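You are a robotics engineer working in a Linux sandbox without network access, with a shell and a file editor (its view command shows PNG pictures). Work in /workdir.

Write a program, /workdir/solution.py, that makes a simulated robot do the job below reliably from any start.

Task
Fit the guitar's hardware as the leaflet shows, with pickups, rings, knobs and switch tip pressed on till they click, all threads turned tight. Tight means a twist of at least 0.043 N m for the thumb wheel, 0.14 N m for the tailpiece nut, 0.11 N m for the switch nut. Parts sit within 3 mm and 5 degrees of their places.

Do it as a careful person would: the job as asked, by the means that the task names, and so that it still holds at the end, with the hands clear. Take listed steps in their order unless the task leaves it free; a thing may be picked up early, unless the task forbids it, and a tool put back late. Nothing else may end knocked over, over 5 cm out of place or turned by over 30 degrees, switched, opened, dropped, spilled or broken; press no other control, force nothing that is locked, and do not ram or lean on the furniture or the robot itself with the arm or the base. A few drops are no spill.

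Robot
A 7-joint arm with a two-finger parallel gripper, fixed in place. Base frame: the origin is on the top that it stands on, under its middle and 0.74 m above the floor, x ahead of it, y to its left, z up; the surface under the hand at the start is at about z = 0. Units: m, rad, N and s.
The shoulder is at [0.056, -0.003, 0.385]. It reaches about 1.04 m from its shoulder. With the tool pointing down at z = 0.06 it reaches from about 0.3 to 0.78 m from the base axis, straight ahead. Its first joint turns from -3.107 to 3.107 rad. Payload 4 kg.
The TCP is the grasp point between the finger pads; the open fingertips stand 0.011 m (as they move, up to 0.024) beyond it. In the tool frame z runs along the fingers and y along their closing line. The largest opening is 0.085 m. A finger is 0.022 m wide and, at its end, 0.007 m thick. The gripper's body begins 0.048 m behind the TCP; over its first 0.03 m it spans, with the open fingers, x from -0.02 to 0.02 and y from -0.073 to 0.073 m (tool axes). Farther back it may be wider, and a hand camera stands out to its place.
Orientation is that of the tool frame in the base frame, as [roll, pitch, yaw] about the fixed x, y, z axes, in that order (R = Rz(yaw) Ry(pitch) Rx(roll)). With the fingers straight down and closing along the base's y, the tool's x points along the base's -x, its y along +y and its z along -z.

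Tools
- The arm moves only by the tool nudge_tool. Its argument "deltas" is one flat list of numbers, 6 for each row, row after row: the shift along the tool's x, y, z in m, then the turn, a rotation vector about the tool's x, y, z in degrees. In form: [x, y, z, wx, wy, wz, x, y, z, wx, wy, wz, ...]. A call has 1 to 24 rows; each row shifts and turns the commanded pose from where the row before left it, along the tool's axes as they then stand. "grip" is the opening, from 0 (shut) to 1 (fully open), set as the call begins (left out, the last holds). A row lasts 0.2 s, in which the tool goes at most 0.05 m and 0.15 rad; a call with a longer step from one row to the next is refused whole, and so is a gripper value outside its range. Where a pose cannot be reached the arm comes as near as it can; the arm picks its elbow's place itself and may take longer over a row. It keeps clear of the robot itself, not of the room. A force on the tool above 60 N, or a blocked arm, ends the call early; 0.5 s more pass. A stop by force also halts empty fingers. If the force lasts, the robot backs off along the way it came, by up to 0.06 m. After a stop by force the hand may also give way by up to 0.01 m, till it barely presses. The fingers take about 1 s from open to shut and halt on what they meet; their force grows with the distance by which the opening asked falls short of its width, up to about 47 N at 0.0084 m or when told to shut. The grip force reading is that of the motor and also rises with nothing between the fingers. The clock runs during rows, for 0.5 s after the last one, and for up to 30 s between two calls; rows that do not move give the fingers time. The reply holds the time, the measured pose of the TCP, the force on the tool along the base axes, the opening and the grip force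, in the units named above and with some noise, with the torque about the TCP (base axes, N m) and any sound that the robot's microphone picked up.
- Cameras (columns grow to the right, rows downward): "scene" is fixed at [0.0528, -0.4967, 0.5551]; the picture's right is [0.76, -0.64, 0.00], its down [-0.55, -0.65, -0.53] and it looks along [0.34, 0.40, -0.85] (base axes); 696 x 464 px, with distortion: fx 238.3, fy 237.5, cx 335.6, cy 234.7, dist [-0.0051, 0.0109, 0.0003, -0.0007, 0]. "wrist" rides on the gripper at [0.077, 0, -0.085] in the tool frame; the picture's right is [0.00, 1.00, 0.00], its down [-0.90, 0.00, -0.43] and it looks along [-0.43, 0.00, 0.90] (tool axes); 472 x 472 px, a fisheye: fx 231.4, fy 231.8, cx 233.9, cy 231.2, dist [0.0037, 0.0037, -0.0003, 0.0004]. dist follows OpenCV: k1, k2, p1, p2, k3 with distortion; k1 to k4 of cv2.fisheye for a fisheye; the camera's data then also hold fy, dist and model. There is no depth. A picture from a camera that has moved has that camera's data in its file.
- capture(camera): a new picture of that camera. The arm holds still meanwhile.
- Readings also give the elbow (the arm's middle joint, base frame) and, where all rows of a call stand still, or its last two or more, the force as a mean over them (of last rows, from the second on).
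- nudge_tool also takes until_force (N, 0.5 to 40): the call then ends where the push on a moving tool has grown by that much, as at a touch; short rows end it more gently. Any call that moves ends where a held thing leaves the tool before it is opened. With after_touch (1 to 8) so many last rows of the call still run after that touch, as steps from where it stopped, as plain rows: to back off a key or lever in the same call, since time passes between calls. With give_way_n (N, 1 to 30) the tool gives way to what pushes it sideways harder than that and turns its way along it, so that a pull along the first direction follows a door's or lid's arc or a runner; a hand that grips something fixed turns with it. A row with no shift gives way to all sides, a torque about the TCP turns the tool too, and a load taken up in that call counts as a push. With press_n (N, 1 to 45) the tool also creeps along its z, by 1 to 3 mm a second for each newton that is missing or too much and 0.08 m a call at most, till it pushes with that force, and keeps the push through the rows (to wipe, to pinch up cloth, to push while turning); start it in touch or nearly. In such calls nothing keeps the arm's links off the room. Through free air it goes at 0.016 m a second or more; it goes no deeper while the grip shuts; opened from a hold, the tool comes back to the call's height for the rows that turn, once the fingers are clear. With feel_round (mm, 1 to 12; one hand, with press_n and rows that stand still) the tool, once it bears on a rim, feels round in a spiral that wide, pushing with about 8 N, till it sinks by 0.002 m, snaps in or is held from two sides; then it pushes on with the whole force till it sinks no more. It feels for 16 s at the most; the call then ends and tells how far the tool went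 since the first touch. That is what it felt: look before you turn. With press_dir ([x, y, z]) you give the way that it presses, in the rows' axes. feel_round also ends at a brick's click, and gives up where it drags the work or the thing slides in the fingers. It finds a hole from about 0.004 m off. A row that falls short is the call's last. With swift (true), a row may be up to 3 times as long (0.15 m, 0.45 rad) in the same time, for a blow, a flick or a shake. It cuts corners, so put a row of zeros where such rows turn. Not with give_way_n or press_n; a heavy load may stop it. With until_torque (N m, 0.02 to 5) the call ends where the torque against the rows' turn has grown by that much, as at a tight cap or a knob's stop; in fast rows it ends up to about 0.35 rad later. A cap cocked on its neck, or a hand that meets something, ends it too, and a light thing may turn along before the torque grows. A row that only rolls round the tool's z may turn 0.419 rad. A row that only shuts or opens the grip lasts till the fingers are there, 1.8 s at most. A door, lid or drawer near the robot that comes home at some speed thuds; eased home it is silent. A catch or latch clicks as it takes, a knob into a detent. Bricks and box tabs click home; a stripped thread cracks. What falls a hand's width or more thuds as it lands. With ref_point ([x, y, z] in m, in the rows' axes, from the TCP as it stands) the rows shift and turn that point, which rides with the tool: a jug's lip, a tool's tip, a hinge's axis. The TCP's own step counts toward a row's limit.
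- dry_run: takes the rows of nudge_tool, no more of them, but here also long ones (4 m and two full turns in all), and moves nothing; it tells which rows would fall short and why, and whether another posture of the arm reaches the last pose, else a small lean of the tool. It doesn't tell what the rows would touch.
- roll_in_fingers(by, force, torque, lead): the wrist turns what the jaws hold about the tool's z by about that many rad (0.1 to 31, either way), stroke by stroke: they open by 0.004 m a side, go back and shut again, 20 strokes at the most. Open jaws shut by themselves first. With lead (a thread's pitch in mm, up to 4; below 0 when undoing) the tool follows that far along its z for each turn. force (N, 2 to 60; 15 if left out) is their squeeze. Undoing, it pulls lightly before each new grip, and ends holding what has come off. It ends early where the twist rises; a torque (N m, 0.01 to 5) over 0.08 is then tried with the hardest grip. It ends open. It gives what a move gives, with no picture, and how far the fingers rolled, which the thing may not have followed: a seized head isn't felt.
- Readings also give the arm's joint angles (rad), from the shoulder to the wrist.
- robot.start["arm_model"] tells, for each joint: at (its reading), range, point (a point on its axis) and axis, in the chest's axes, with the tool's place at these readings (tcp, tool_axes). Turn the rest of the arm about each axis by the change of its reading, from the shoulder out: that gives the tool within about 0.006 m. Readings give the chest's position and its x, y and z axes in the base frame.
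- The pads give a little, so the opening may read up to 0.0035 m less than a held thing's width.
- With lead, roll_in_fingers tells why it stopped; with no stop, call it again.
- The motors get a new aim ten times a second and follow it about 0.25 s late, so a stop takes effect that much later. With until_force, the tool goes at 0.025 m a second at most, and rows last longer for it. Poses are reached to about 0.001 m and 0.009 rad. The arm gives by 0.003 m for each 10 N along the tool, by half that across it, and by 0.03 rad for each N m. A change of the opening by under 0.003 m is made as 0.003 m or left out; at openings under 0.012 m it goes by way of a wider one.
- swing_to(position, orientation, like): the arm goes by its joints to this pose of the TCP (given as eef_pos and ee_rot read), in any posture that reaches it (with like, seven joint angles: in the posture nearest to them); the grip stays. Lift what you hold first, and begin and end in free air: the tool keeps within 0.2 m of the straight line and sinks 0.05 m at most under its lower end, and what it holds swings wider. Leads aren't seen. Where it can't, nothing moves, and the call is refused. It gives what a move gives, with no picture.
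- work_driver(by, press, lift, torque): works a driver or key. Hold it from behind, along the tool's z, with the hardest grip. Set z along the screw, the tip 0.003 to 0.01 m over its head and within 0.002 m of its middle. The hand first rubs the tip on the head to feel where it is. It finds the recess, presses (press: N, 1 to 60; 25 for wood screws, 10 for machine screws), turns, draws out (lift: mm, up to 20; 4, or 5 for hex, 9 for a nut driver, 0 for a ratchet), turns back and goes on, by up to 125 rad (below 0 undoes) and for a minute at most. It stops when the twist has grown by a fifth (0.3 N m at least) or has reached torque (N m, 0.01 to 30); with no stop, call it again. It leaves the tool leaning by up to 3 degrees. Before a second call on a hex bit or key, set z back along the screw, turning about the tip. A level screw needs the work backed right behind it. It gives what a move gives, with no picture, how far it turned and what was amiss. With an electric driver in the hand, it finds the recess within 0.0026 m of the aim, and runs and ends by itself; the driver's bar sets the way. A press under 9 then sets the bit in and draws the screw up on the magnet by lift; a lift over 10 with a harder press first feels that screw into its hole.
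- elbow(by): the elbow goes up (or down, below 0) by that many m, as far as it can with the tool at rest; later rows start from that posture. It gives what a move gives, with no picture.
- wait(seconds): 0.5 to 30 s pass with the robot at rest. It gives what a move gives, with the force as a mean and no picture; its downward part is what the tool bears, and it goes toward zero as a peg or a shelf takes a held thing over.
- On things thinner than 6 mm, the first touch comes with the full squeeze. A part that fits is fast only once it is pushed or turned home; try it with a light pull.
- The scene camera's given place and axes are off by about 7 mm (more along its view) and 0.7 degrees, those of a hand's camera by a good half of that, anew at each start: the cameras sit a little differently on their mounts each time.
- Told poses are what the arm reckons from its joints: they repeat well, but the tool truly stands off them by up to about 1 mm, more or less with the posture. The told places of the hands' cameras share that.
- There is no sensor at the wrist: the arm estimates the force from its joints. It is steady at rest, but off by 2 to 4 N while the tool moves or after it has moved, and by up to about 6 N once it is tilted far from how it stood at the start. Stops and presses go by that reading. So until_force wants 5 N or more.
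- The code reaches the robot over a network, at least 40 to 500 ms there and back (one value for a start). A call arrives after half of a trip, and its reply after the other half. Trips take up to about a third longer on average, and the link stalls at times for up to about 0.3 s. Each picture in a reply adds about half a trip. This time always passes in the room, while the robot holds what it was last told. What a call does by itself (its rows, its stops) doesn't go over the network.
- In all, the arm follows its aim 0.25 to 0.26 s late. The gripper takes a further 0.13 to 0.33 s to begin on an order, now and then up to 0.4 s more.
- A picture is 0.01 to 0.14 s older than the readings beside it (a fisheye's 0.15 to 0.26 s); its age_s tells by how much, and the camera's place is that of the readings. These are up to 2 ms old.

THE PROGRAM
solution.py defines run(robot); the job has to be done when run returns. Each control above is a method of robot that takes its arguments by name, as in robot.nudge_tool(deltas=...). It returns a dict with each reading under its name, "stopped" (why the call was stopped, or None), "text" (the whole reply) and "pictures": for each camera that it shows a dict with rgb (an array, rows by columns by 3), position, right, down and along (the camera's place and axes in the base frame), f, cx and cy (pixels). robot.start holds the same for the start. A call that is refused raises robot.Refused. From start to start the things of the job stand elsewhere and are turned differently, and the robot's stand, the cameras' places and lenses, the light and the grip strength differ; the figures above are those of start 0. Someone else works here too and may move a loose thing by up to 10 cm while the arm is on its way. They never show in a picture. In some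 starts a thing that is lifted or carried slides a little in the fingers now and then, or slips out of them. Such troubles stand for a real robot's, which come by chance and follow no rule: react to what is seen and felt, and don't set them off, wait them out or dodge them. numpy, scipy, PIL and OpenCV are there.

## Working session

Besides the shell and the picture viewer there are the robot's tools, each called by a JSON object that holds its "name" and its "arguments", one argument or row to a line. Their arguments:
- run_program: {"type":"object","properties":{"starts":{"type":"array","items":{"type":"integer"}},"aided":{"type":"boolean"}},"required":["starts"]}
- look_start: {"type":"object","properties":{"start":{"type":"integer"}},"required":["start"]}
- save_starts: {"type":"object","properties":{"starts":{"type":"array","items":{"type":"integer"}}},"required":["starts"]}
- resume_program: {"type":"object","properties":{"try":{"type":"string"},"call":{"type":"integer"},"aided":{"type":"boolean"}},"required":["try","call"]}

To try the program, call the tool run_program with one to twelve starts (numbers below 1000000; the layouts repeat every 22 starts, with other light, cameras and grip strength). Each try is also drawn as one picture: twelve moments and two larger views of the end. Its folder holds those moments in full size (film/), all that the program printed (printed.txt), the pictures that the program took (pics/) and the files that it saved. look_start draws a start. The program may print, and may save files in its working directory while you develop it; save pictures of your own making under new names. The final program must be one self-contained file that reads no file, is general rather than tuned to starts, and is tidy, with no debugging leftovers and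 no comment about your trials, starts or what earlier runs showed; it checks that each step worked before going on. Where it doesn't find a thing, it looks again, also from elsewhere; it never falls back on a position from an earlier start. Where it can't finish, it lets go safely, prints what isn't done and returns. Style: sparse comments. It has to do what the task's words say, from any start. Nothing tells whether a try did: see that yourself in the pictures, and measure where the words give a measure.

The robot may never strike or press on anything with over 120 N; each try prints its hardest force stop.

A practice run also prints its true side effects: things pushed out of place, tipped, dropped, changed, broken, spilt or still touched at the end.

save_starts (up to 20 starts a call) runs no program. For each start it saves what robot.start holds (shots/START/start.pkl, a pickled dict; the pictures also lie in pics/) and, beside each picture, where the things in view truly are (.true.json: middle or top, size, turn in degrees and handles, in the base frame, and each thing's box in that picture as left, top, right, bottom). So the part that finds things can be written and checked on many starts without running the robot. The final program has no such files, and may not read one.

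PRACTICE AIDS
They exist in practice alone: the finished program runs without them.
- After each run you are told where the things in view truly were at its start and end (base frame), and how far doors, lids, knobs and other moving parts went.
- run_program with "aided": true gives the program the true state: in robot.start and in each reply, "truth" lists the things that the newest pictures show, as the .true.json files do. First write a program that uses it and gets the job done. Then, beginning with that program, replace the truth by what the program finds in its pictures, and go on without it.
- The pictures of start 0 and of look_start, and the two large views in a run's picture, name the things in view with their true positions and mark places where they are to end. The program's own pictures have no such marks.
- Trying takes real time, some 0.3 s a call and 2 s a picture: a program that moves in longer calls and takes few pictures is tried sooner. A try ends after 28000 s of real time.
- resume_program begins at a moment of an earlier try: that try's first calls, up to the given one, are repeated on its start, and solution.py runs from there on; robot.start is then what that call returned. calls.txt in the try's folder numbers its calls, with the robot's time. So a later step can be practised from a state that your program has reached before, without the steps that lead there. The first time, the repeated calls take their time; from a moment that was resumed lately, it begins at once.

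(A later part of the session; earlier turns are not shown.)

```bash
cd /workdir; ls; ls src; wc -l src/*.py solution.py; diff <(cat tmp/solution_047.py) solution.py
```

```text
dev
pics
runs
shots
solution.py
src
start0
tmp
a_base.py
b_arm.py
c_view.py
d_guitar.py
e_parts.py
f_room.py
g_vision.py
h_pilot.py
i_scout.py
j_fitter.py
    90 src/a_base.py
   154 src/b_arm.py
    82 src/c_view.py
   139 src/d_guitar.py
   180 src/e_parts.py
   183 src/f_room.py
   406 src/g_vision.py
   113 src/h_pilot.py
   139 src/i_scout.py
   515 src/j_fitter.py
  2019 solution.py
  4020 total
567a568,576
>     def on_side(self):
>         return abs(self.axes[2, 2]) < 0.1
> 
>     @property
>     def two_faced(self):
>         """Whether its top cannot be told from its underside, as it lies."""
>         return self.kind.two_faced or (self.kind is CAP and self.on_side)
> 
>     @property
778a788,790
>     def wanted(self):
>         return [job.kind for job in JOBS if job not in self.fitted]
> 
835a848
> SIMILAR = WHEEL, CAP, SWITCH_NUT, GOLD_KNOB, BLACK_KNOB
845c858
<     CAP: Look(CHROME, (50, 255), [(0.2, 0), (0.8, 8), (2.7, 11.5)], (), holes(6.5)),
---
>     CAP: Look(CHROME, (50, 255), [(0.2, 0), (0.2, 10), (3, 13)], (), holes(6.5)),
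984a998,1011
> def plainness(part, views, solids):
>     """Under 1 if the views show edges within the blank end of a nut or a knob."""
>     look, (width, _, height), clutter = LOOKS[part.kind], part.kind.size, 0.0
>     for view in views:
>         sight = (view.place - part.centre) @ part.axes
>         if abs(sight[2]) > 0.6 * np.linalg.norm(sight):
>             marks, (inset, z) = (look.marks, look.rims[-1]) if sight[2] > 0 else (look.bores, look.rims[0])
>             band = width / 2 - inset + sum(mark[2] / 2 for mark in marks)
>             points = part.centre + polygon(band, band, z - height / 2, 12) @ part.axes.T
>             edges = np.linalg.norm(view.sample(view.pixels(points)[None], view.edges[1])[0], axis=1)
>             clutter += max(0, np.mean(edges * ~hidden(solids, view.place, points)) - 0.2) / len(views)
>     return 1 - 1.2 * clutter
> 
> 
1055c1082,1083
<         starts = sweep(kind, turns, feet, views, solids)[:5]
---
>         swept = sweep(kind, turns, feet, views, solids)
>         starts = swept[:5] + [part for part in swept[5:] if kind in SIMILAR and part.on_side][:3]
1063a1092,1093
>     for part in fits if guess.tumbled and kind in SIMILAR else ():
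>         part.score *= plainness(part, views, solids)
1070c1100
<     if kind.two_faced and part.axes[:, 2] @ (guess.axes[:, 2] - fall / 10 * UP) < 0:
---
>     if part.two_faced and part.axes[:, 2] @ (guess.axes[:, 2] - fall / 10 * UP) < 0:
1186d1215
<     similar = WHEEL, CAP, SWITCH_NUT, GOLD_KNOB, BLACK_KNOB
1188,1189c1217,1219
<     part = best_first(recognise(replace(guess, kind=kind), views, room)
<                       for kind in (similar if guess.kind in similar else [guess.kind]))[0]
---
>     kinds = [kind for kind in SIMILAR if kind in room.wanted()] if guess.kind in SIMILAR else [guess.kind]
>     part = max((recognise(replace(guess, kind=kind), views, room) for kind in kinds),
>                key=lambda part: part.score * (1.1 if part.kind is guess.kind else 1))
1426,1427c1456
<         kinds = dict.fromkeys(BLACK_PICKUP if job.kind is SILVER_PICKUP else job.kind
<                               for job in JOBS if job not in room.fitted)
---
>         kinds = dict.fromkeys(BLACK_PICKUP if kind is SILVER_PICKUP else kind for kind in room.wanted())
1450d1478
<         wanted = [job.kind for job in JOBS if job not in room.fitted]
1453c1481
<         kinds, parts, room.loose = set(wanted), best_first(found + room.loose), []
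---
>         wanted, parts, room.loose = room.wanted(), best_first(found + room.loose), []
1458,1459c1486,1487
<         room.loose += distinct([part for part in parts if part.kind in kinds and part.score > 0.4 and part.bottom < 30],
<                                room.loose)
---
>         sure = [part for part in parts if part.kind in room.wanted() and part.score > 0.4 and part.bottom < 30]
>         room.loose += distinct(sure, room.loose)
1533c1561
<         if part.upright or (part.kind.round and abs(part.axes[2, 2]) < 0.1):
---
>         if part.upright or (part.kind.round and part.on_side and part.kind is not CAP):
```

```bash
cd /workdir; cat src/a_base.py src/b_arm.py src/c_view.py src/d_guitar.py
```

```text
"""Fits the hardware of an electric guitar. Lengths are in mm, angles in rad."""
import math
from collections import namedtuple
from copy import copy
from dataclasses import dataclass, replace
from functools import cached_property, lru_cache
from itertools import product, takewhile

import cv2
import numpy as np
from scipy import ndimage
from scipy.interpolate import CubicSpline
from scipy.optimize import least_squares
from scipy.spatial.transform import Rotation

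PI = math.pi
UP = np.array([0.0, 0.0, 1.0])
FLIP = np.diag([-1.0, 1.0, -1.0])


class Trouble(Exception):
    """A step did not go as planned."""


class Refusal(Trouble):
    """A move was not begun."""


class Impasse(Trouble):
    """Trying again is of no use."""


def first(items):
    return items[0]


def vec(*values):
    return np.array(values, float)


def wrap(angle, period=2 * PI):
    return (angle + period / 2) % period - period / 2


def rotation(vector):
    return cv2.Rodrigues(np.array(vector, float))[0]


def rotvec(matrix):
    return Rotation.from_matrix(matrix).as_rotvec()


def angle_between(axes, other):
    return math.acos(np.clip(((axes * other).sum() - 1) / 2, -1, 1))


def spin(yaw):
    c, s = math.cos(yaw), math.sin(yaw)
    return np.array([[c, -s, 0], [s, c, 0], [0, 0, 1.0]])


def heading(yaw):
    return vec(math.cos(yaw), math.sin(yaw), 0)


def bearing(direction):
    return math.atan2(direction[1], direction[0])


def at_height(point, z):
    return vec(point[0], point[1], z)


def apart(a, b):
    return math.hypot(a[0] - b[0], a[1] - b[1])


def pointing(yaw, lean=0.0):
    """Tool axes. Yaw runs from the camera to the fingers; a lean lowers the camera."""
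    return spin(yaw) @ rotation([0, -lean, 0]) @ FLIP


def attitude(axes):
    """The yaw and the lean of tool axes."""
    return bearing(axes[:, 1]) - PI / 2, math.atan2(-axes[2, 0], -axes[2, 2])


def overhang(opening):
    """How far the fingertips stand beyond the TCP."""
    return math.sqrt(57.15 ** 2 - (opening / 2 - 5.5) ** 2) - 32.9
class Chain:
    """The arm's kinematics."""

    def __init__(self, start):
        model, chest = start["arm_model"], np.array(start["chest axes"]).T
        origin = np.array(start["chest position"])
        self.at, self.limits = np.array(model["at"]), np.array(model["range"])
        self.points = (np.array(model["point"]) @ chest.T + origin) * 1000
        self.axes = np.array(model["axis"]) @ chest.T
        self.axes /= np.linalg.norm(self.axes, axis=1, keepdims=True)
        self.tcp = (chest @ np.array(model["tcp"]) + origin) * 1000
        self.tool = rotation(rotvec(chest @ np.array(model["tool_axes"]).T))
        self.shoulder = at_height(self.points[0], self.points[1][2])
        self.hand = np.linalg.norm(self.tcp - self.points[5])

    def forward(self, joints):
        turn, shift, points, axes = np.eye(3), np.zeros(3), [], []
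        for point, axis, angle in zip(self.points, self.axes, joints - self.at):
            points.append(turn @ point + shift)
            axes.append(turn @ axis)
            step = rotation(axes[-1] * angle)
            turn, shift = step @ turn, step @ (shift - points[-1]) + points[-1]
        return turn @ self.tcp + shift, turn @ self.tool, np.array(points), np.array(axes)

    def polar(self, tcp, axes):
        """The wrist's radius and bearing about the first joint, and the hand's angles."""
        wrist = tcp - self.hand * axes[:, 2] - self.shoulder
        yaw, lean = attitude(axes)
        return vec(math.hypot(*wrist[:2]), bearing(wrist), tcp[2], wrap(yaw - bearing(wrist) - PI), lean)

    def from_polar(self, radius, azimuth, z, roll, lean):
        axes = pointing(roll + azimuth + PI, lean)
        return at_height(self.shoulder + radius * heading(azimuth) + self.hand * axes[:, 2], z), axes

    def span(self, tcp, axes):
        return np.linalg.norm(tcp - self.hand * axes[:, 2] - self.shoulder)

    def posture(self, tcp, axes):
        """Joint angles with the elbow up, or None if the pose is not well within reach."""
        if not 250 < self.span(tcp, axes) < 710:
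            return None
        _, azimuth, _, roll, _ = self.polar(tcp, axes)
        joints = vec(azimuth, 0.3, 0, 1.9, 0, 0.95, roll)
        for _ in range(30):
            place, turn, points, hinges = self.forward(joints)
            error = np.r_[tcp - place, 300 * rotvec(axes @ turn.T)]
            if np.linalg.norm(error) < 0.5:
                room = np.minimum(joints - self.limits[:, 0], self.limits[:, 1] - joints)
                fine = (room > [0.3, 0.1, 0, 0.01, 1.5, 0.1, 0.15]).all() and joints[5] > 0.2
                return joints if fine and abs(roll) < 2.9 else None
            jacobian = np.r_[np.cross(hinges, place - points).T, 300 * hinges.T]
            jacobian[:, 2] = 0
            step = jacobian.T @ np.linalg.solve(jacobian @ jacobian.T + 10 * np.eye(6), error)
            joints = joints + step * min(1, 0.5 / np.abs(step).max())
        return None


class Arm:
    """Moves the tool to poses in the base frame and keeps its latest readings."""

    STILL = [0.0] * 6

    def __init__(self, robot):
        self.robot, self.chain = robot, Chain(robot.start)
        self.mount, self.gains, self.clicked = np.zeros(6), np.ones(3), False
        self.read(robot.start)

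    def read(self, reply, keep_aim=False):
        self.text, self.stopped = reply.get("text", ""), reply.get("stopped")
        self.tcp = np.array(reply["eef_pos"]) * 1000
        self.axes = Rotation.from_euler("xyz", reply["ee_rot"]).as_matrix()
        self.opening, self.force = reply["opening"] * 1000, np.array(reply["contact_force"])
        self.joints, self.squeeze = np.array(reply["joint angles"]), reply["finger_force"]
        self.clicked |= any(sound in self.text for sound in ("snap", "click"))
        if not keep_aim:
            self.aim = self.tcp, self.axes

    def call(self, name, keep_aim=False, **arguments):
        try:
            self.read(getattr(self.robot, name)(**arguments), keep_aim)
        except self.robot.Refused as refusal:
            raise Refusal(f"{name} was refused: {refusal}") from None

    def send(self, rows, **options):
        self.call("nudge_tool", deltas=[float(value) for row in rows for value in row], **options)

    def is_at(self, tcp, axes, reach=4.0, turn=0.04):
        return np.linalg.norm(self.tcp - tcp) < reach and angle_between(self.axes, axes) < turn

    def rows(self, goal, goal_axes, step):
        (tcp, axes), rows = self.aim, []
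        turn = rotvec(axes.T @ goal_axes)
        count = math.ceil(max(1, np.linalg.norm(goal - tcp) / step, np.linalg.norm(turn) / 0.145))
        for _ in range(min(count, 22)):
            rows.append([*(axes.T @ (goal - self.aim[0]) / count / 1000), *np.degrees(turn / count)])
            tcp, axes = tcp + (goal - self.aim[0]) / count, axes @ rotation(turn / count)
        return rows, (tcp, axes), count <= 22

    def move(self, tcp, axes=None, step=45, rest=0, slack=4.0, **options):
        """A straight move. Returns False if it ended at a touch that was asked for."""
        axes, last = self.aim[1] if axes is None else axes, False
        while not last:
            rows, end, last = self.rows(tcp, axes, step)
            self.send(rows + [self.STILL] * rest, **options)
            if self.stopped and "until_force" in options:
                return False
            if self.stopped or not self.is_at(*end, slack, slack / 100):
                raise Trouble(f"the hand fell short ({self.stopped})")
            self.aim = end
        return True

    def swing(self, tcp, axes, joints):
        orientation = Rotation.from_matrix(axes).as_euler("xyz")
        self.call("swing_to", position=(tcp / 1000).tolist(), orientation=orientation.tolist(),
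                  like=joints.tolist())
        if self.stopped or not self.is_at(tcp, axes):
            raise Trouble(f"the swing fell short ({self.stopped})")
        self.aim = tcp, axes

    def settle(self, tcp, axes):
        """Goes to a pose and takes out what the joints' friction leaves."""
        self.move(tcp, axes, step=20, rest=2)
        for _ in range(4):
            if self.force[2] > 7 or (apart(self.tcp, tcp) < 0.5 and self.is_at(tcp, axes, 0.9, 0.01)):
                break
            self.aim = self.tcp, self.axes
            self.move(tcp, axes, rest=2)
        self.aim = self.tcp, self.axes

    def lower(self, z, step=2.0):
        """Goes straight down to this height, or until the hand meets something."""
        return self.move(at_height(self.aim[0], z), step=step, slack=6, until_force=6)

    def lift(self, height):
        """Goes straight up, whatever the hand was last told."""
        goal = self.tcp[2] + height
        for _ in range(3):
            self.aim = self.tcp, self.axes
            self.send(self.rows(at_height(self.tcp, goal), self.axes, 8)[0])
            if not self.stopped:
                break

    def push(self, force, **options):
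        self.send([self.STILL] * 4, press_n=force, press_dir=(-self.axes[2]).tolist(), **options)

    def grip(self, opening):
        aim = self.aim
        self.send([self.STILL], grip=float(np.clip(opening / 85, 0, 1)))
        self.aim = aim

    def look(self):
        self.call("wait", keep_aim=True, seconds=0.5)
        picture = self.robot.capture(camera="wrist")["pictures"]["wrist"]
        return View(picture, self.opening, self.mount, self.gains)
def edge_field(rgb):
    """Edges as unit vectors at twice their normals' angles, fading where they are faint."""
    dx, dy = (cv2.Scharr(rgb, -1, *order) / 32 for order in ((1, 0), (0, 1)))
    energy = (dx * dx + dy * dy).mean(2)
    scale = 2 * cv2.GaussianBlur(energy, None, 1.5) + 3 * np.median(energy[energy > 0.01]) + 4
    field = np.dstack([(dx * dx - dy * dy).mean(2), 2 * (dx * dy).mean(2)]) / scale[..., None]
    return field / np.sqrt(np.linalg.norm(field, axis=2, keepdims=True) + 0.1)


class View:
    """A picture of the hand's fisheye camera; mount corrects the camera's told pose."""

    def __init__(self, picture, opening, mount, gains):
        self.rgb, self.opening = np.asarray(picture["rgb"], np.float32) * np.float32(gains), opening
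        self.told = (np.array(picture["position"]) * 1000,
                     np.array([picture["right"], picture["down"], picture["along"]], float))
        self.focal = vec(picture["f"], picture.get("fy", picture["f"]))
        self.centre = vec(picture["cx"], picture["cy"])
        self.bend = np.r_[np.array(picture["dist"], float)[3::-1], 1]
        self.remount(mount)

    @cached_property
    def edges(self):
        field = edge_field(self.rgb)
        return cv2.GaussianBlur(field, None, 1.3), field

    def remount(self, mount):
        place, axes = self.told
        self.place, self.axes = place + axes.T @ mount[:3], rotation(mount[3:] / 1000) @ axes

    def pixels(self, points):
        local = (points - self.place) @ self.axes.T
        radius = np.hypot(local[..., 0], local[..., 1]) + 1e-9
        angle = np.arctan2(radius, local[..., 2])
        scale = angle * np.polyval(self.bend, angle ** 2) / radius
        return local[..., :2] * scale[..., None] * self.focal + self.centre

    def rays(self, pixels):
        flat = (pixels - self.centre) / self.focal
        radius = angle = np.linalg.norm(flat, axis=-1, keepdims=True) + 1e-9
        for _ in range(3):
            angle = radius / np.polyval(self.bend, angle ** 2)
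        return np.concatenate([flat / radius * np.sin(angle), np.cos(angle)], -1) @ self.axes

    def ground(self, pixels, z):
        rays = self.rays(pixels)
        return self.place + rays * (z - self.place[2]) / rays[..., 2:]

    def shows(self, pixels):
        """Which pixels lie in the lens circle and clear of the fingers."""
        x, y = pixels[..., 0] - self.centre[0], pixels[..., 1] - self.centre[1]
        between = (np.abs(x) < self.opening - 35) & (y < 100)
        return (np.hypot(x, y) < 226) & ((y < 15) | between)

    def sample(self, pixels, layer=None):
        layer = self.rgb if layer is None else layer
        return cv2.remap(layer, pixels.astype(np.float32), None, cv2.INTER_LINEAR)

    def plan(self, points):
        """The colours at a grid of points, and which of them are in view."""
        pixels = self.pixels(points)
        return self.sample(pixels), self.shows(pixels)


def grid(centre, half, step, z=0.0):
    x, y = np.meshgrid(*(np.arange(-half, half + step / 2, step) + c for c in centre[:2]))
    return np.dstack([x, y, np.full_like(x, z)])


def blueness(rgb):
    return (rgb[..., 2] - rgb[..., 0]) / (rgb[..., 2] + rgb[..., 0] + 10)


def white_balance(views):
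    """Gains that make the table, the commonest dull colour, a neutral mid grey."""
    colours = np.concatenate([rgb[shown] for rgb, shown in
                              (view.plan(grid(view.place, 350, 7.0)) for view in views)])
    colours = colours[(colours.min(1) > 60) & (colours.max(1) < 230) & (np.abs(blueness(colours)) < 0.15)]
    grey = np.median(colours, 0)
    for _ in range(3):
        grey = np.median(colours[np.abs(blueness(colours) - blueness(grey)) < 0.04], 0)
    return np.float32(125 / grey)
# The guitar's own frame: origin in the neck cavity, x across the body, y toward the tail.
TOP = 43.2
OUTLINE = vec((-36, -69), (-74, -71), (-104, -54), (-112, -13), (-106, 26), (-111, 62), (-128, 99),
              (-140, 136), (-149, 174), (-148, 211), (-139, 248), (-112, 279), (-79, 296), (-42, 303),
              (1, 303), (38, 299), (74, 290), (109, 268), (133, 240), (145, 201), (143, 166), (132, 127),
              (116, 93), (107, 56), (108, 14), (119, -21), (125, -57), (107, -94), (71, -99), (34, -83))
EDGE_RADIUS = 4.0
PIVOT = 190.0  # where along the guitar it turns when its neck is pushed
CAVITY, CAVITIES = (71.5, 39.5), (0.0, 96.0)


def rectangle(length, width):
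    return vec((-1, -1), (1, -1), (1, 1), (-1, 1)) * [length / 2, width / 2]


def spot_guitar(views):
    """The rough pose (x, y, yaw) of the blue body, or None."""
    step, points = 5.0, grid((250, 0), 900, 5.0, TOP)
    votes = np.full(points.shape[:2], -2, np.float32)
    for view in views:
        rgb, shown = view.plan(points)
        votes = np.maximum(votes, np.where(shown, np.clip((blueness(rgb) - 0.11) / 0.08, -1, 1), -2))
    votes[votes < -1] = 0
    best = 0.0, None
    for yaw in np.radians(np.arange(0, 360, 3)):
        def cells(shape):
            return np.round((shape @ spin(yaw)[:2, :2].T / step + 70) * 16).astype(np.int32)
        body = cv2.fillPoly(np.zeros((141, 141), np.uint8), [cells(OUTLINE)], 1, shift=4)
        pattern = 2.0 * body - cv2.dilate(body, np.ones((11, 11)))
        for y in CAVITIES:
            cv2.fillPoly(pattern, [cells(rectangle(*CAVITY) + [0, y])], -4, shift=4)
        match = cv2.filter2D(votes, -1, pattern / np.abs(pattern).sum(), borderType=cv2.BORDER_CONSTANT)
        _, score, _, (column, row) = cv2.minMaxLoc(match)
        best = max(best, (score, (*points[row, column, :2], wrap(yaw))), key=first)
    return vec(*best[1]) if best[0] > 0.55 else None


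def placed(pose, points):
    """Points of a frame at pose (x, y, yaw), in the base frame."""
    return points @ spin(pose[2]).T + [pose[0], pose[1], 0]


def unplaced(pose, points):
    return (points - at_height(pose, 0)) @ spin(pose[2])


def cavity_rims(cavities):
    """Points on the cavities' rims, with normals that point into the blue."""
    length, width = CAVITY
    rows = []
    for y in cavities:
        for s in (-1, 1):
            rows += [(t * length, y + s * width / 2, TOP, 0, s, 0) for t in np.linspace(-0.4, 0.4, 11)]
            rows += [(s * length / 2, y + t * width, TOP, s, 0, 0) for t in np.linspace(-0.35, 0.35, 7)]
    return np.hsplit(np.array(rows).reshape(-1, 6), 2)


def blue_edges(view, points, normals, reach):
    """Where the blue begins near each point: indices, pixels and normals in the picture."""
    pixels = view.pixels(points)
    along = view.pixels(points + np.cross(normals, UP)) - pixels
    across = along[:, ::-1] * [1, -1] / np.linalg.norm(along, axis=1, keepdims=True)
    across *= np.sign(((view.pixels(points + normals) - pixels) * across).sum(1))[:, None]
    offsets = np.arange(-reach - 3, reach + 3.1, 0.5)
    rgb = view.sample(pixels[:, None] + offsets[:, None] * across[:, None])
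    blue = rgb[..., 2] - rgb[..., 0]
    level = ndimage.uniform_filter1d(np.maximum(blue, 0), 4, axis=1)
    best = np.argmax(level[:, 9:-3] - 1.5 * level[:, 3:-9], axis=1) + 6
    window = np.take_along_axis(blue, best[:, None] + np.arange(-6, 7), 1)
    low, high = window[:, :2].mean(1), window[:, -2:].mean(1)
    share = (window[:, 1:-1] - low[:, None]) / np.maximum(high - low, 1)[:, None]
    found = pixels + (offsets[best] + 2.75 - share.sum(1) / 2)[:, None] * across
    good = np.flatnonzero((high > 22) & (low < 0.35 * high) & view.shows(found) & (rgb.max((1, 2)) < 250))
    return good, found[good], across[good]


class Guitar:
    """Keeps track of the guitar's pose (x, y, yaw) by the edges of its blue top."""

    def __init__(self, pose):
        self.pose, self.cavities = pose, list(CAVITIES)
        curve = CubicSpline(np.arange(len(OUTLINE)), np.c_[OUTLINE, np.full(len(OUTLINE), TOP)])
        steps = np.arange(0.5, len(OUTLINE) - 1.5, 0.2)
        self.edge, self.inward = curve(steps), np.cross(curve(steps, 1), UP)
        self.inward /= np.linalg.norm(self.inward, axis=1, keepdims=True)

    def place(self, x, y, z=TOP):
        return placed(self.pose, vec(x, y, z))

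    def local(self, points):
        return unplaced(self.pose, points)

    def skyline(self, view):
        """The rounded edge as this view sees it from over the body: indices and points."""
        sight = self.local(view.place) - self.edge
        angle = np.arctan2((sight * self.inward).sum(1), sight[:, 2])
        seen = np.flatnonzero((angle > 0.1) & (angle < 0.75))
        return seen, (self.edge + self.inward * EDGE_RADIUS * np.tan(angle / 2)[:, None])[seen]

    def fit(self, views, mount=None, reaches=(12, 5, 2)):
        """Refines the pose, and the camera's mount if given. Returns the share of edges that agree."""
        share = 0.0
        for reach in reaches:
            sightings, expected = [], 0
            for view in views:
                points, normals = cavity_rims(self.cavities)
                if mount is None:
                    seen, skyline = self.skyline(view)
                    points, normals = np.r_[points, skyline], np.r_[normals, self.inward[seen]]
                expected += view.shows(view.pixels(placed(self.pose, points))).sum()
                good, pixels, across = blue_edges(view, placed(self.pose, points),
                                                  normals @ spin(self.pose[2]).T, reach)
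                sightings.append((view, points[good], pixels, across))
            if sum(len(sighting[1]) for sighting in sightings) < 30:
                return 0.0

            def misses(state):
                for view in views if mount is not None else ():
                    view.remount(state[3:])
                return np.concatenate([((view.pixels(placed(state, points)) - pixels) * across).sum(1)
                                       for view, points, pixels, across in sightings])

            state = self.pose if mount is None else np.r_[self.pose, mount]
            state = least_squares(misses, state, loss="soft_l1", f_scale=0.3, x_scale="jac").x
            self.pose, share = state[:3], (np.abs(misses(state)) < 0.8).sum() / expected
            if mount is not None:
                mount[:] = state[3:]
        return share

    def trace_edge(self, views):
        """Moves the stored edge onto the one that is seen."""
        shifts = [[] for _ in self.edge]
        for view in views:
            seen, skyline = self.skyline(view)
            good, pixels, _ = blue_edges(view, placed(self.pose, skyline),
                                         self.inward[seen] @ spin(self.pose[2]).T, 4)
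            for index, gap in zip(seen[good], self.local(view.ground(pixels, TOP)) - skyline[good]):
                shifts[index].append(gap @ self.inward[index])
        self.edge += self.inward * vec(*(np.median(shift) if shift else 0 for shift in shifts))[:, None]
```

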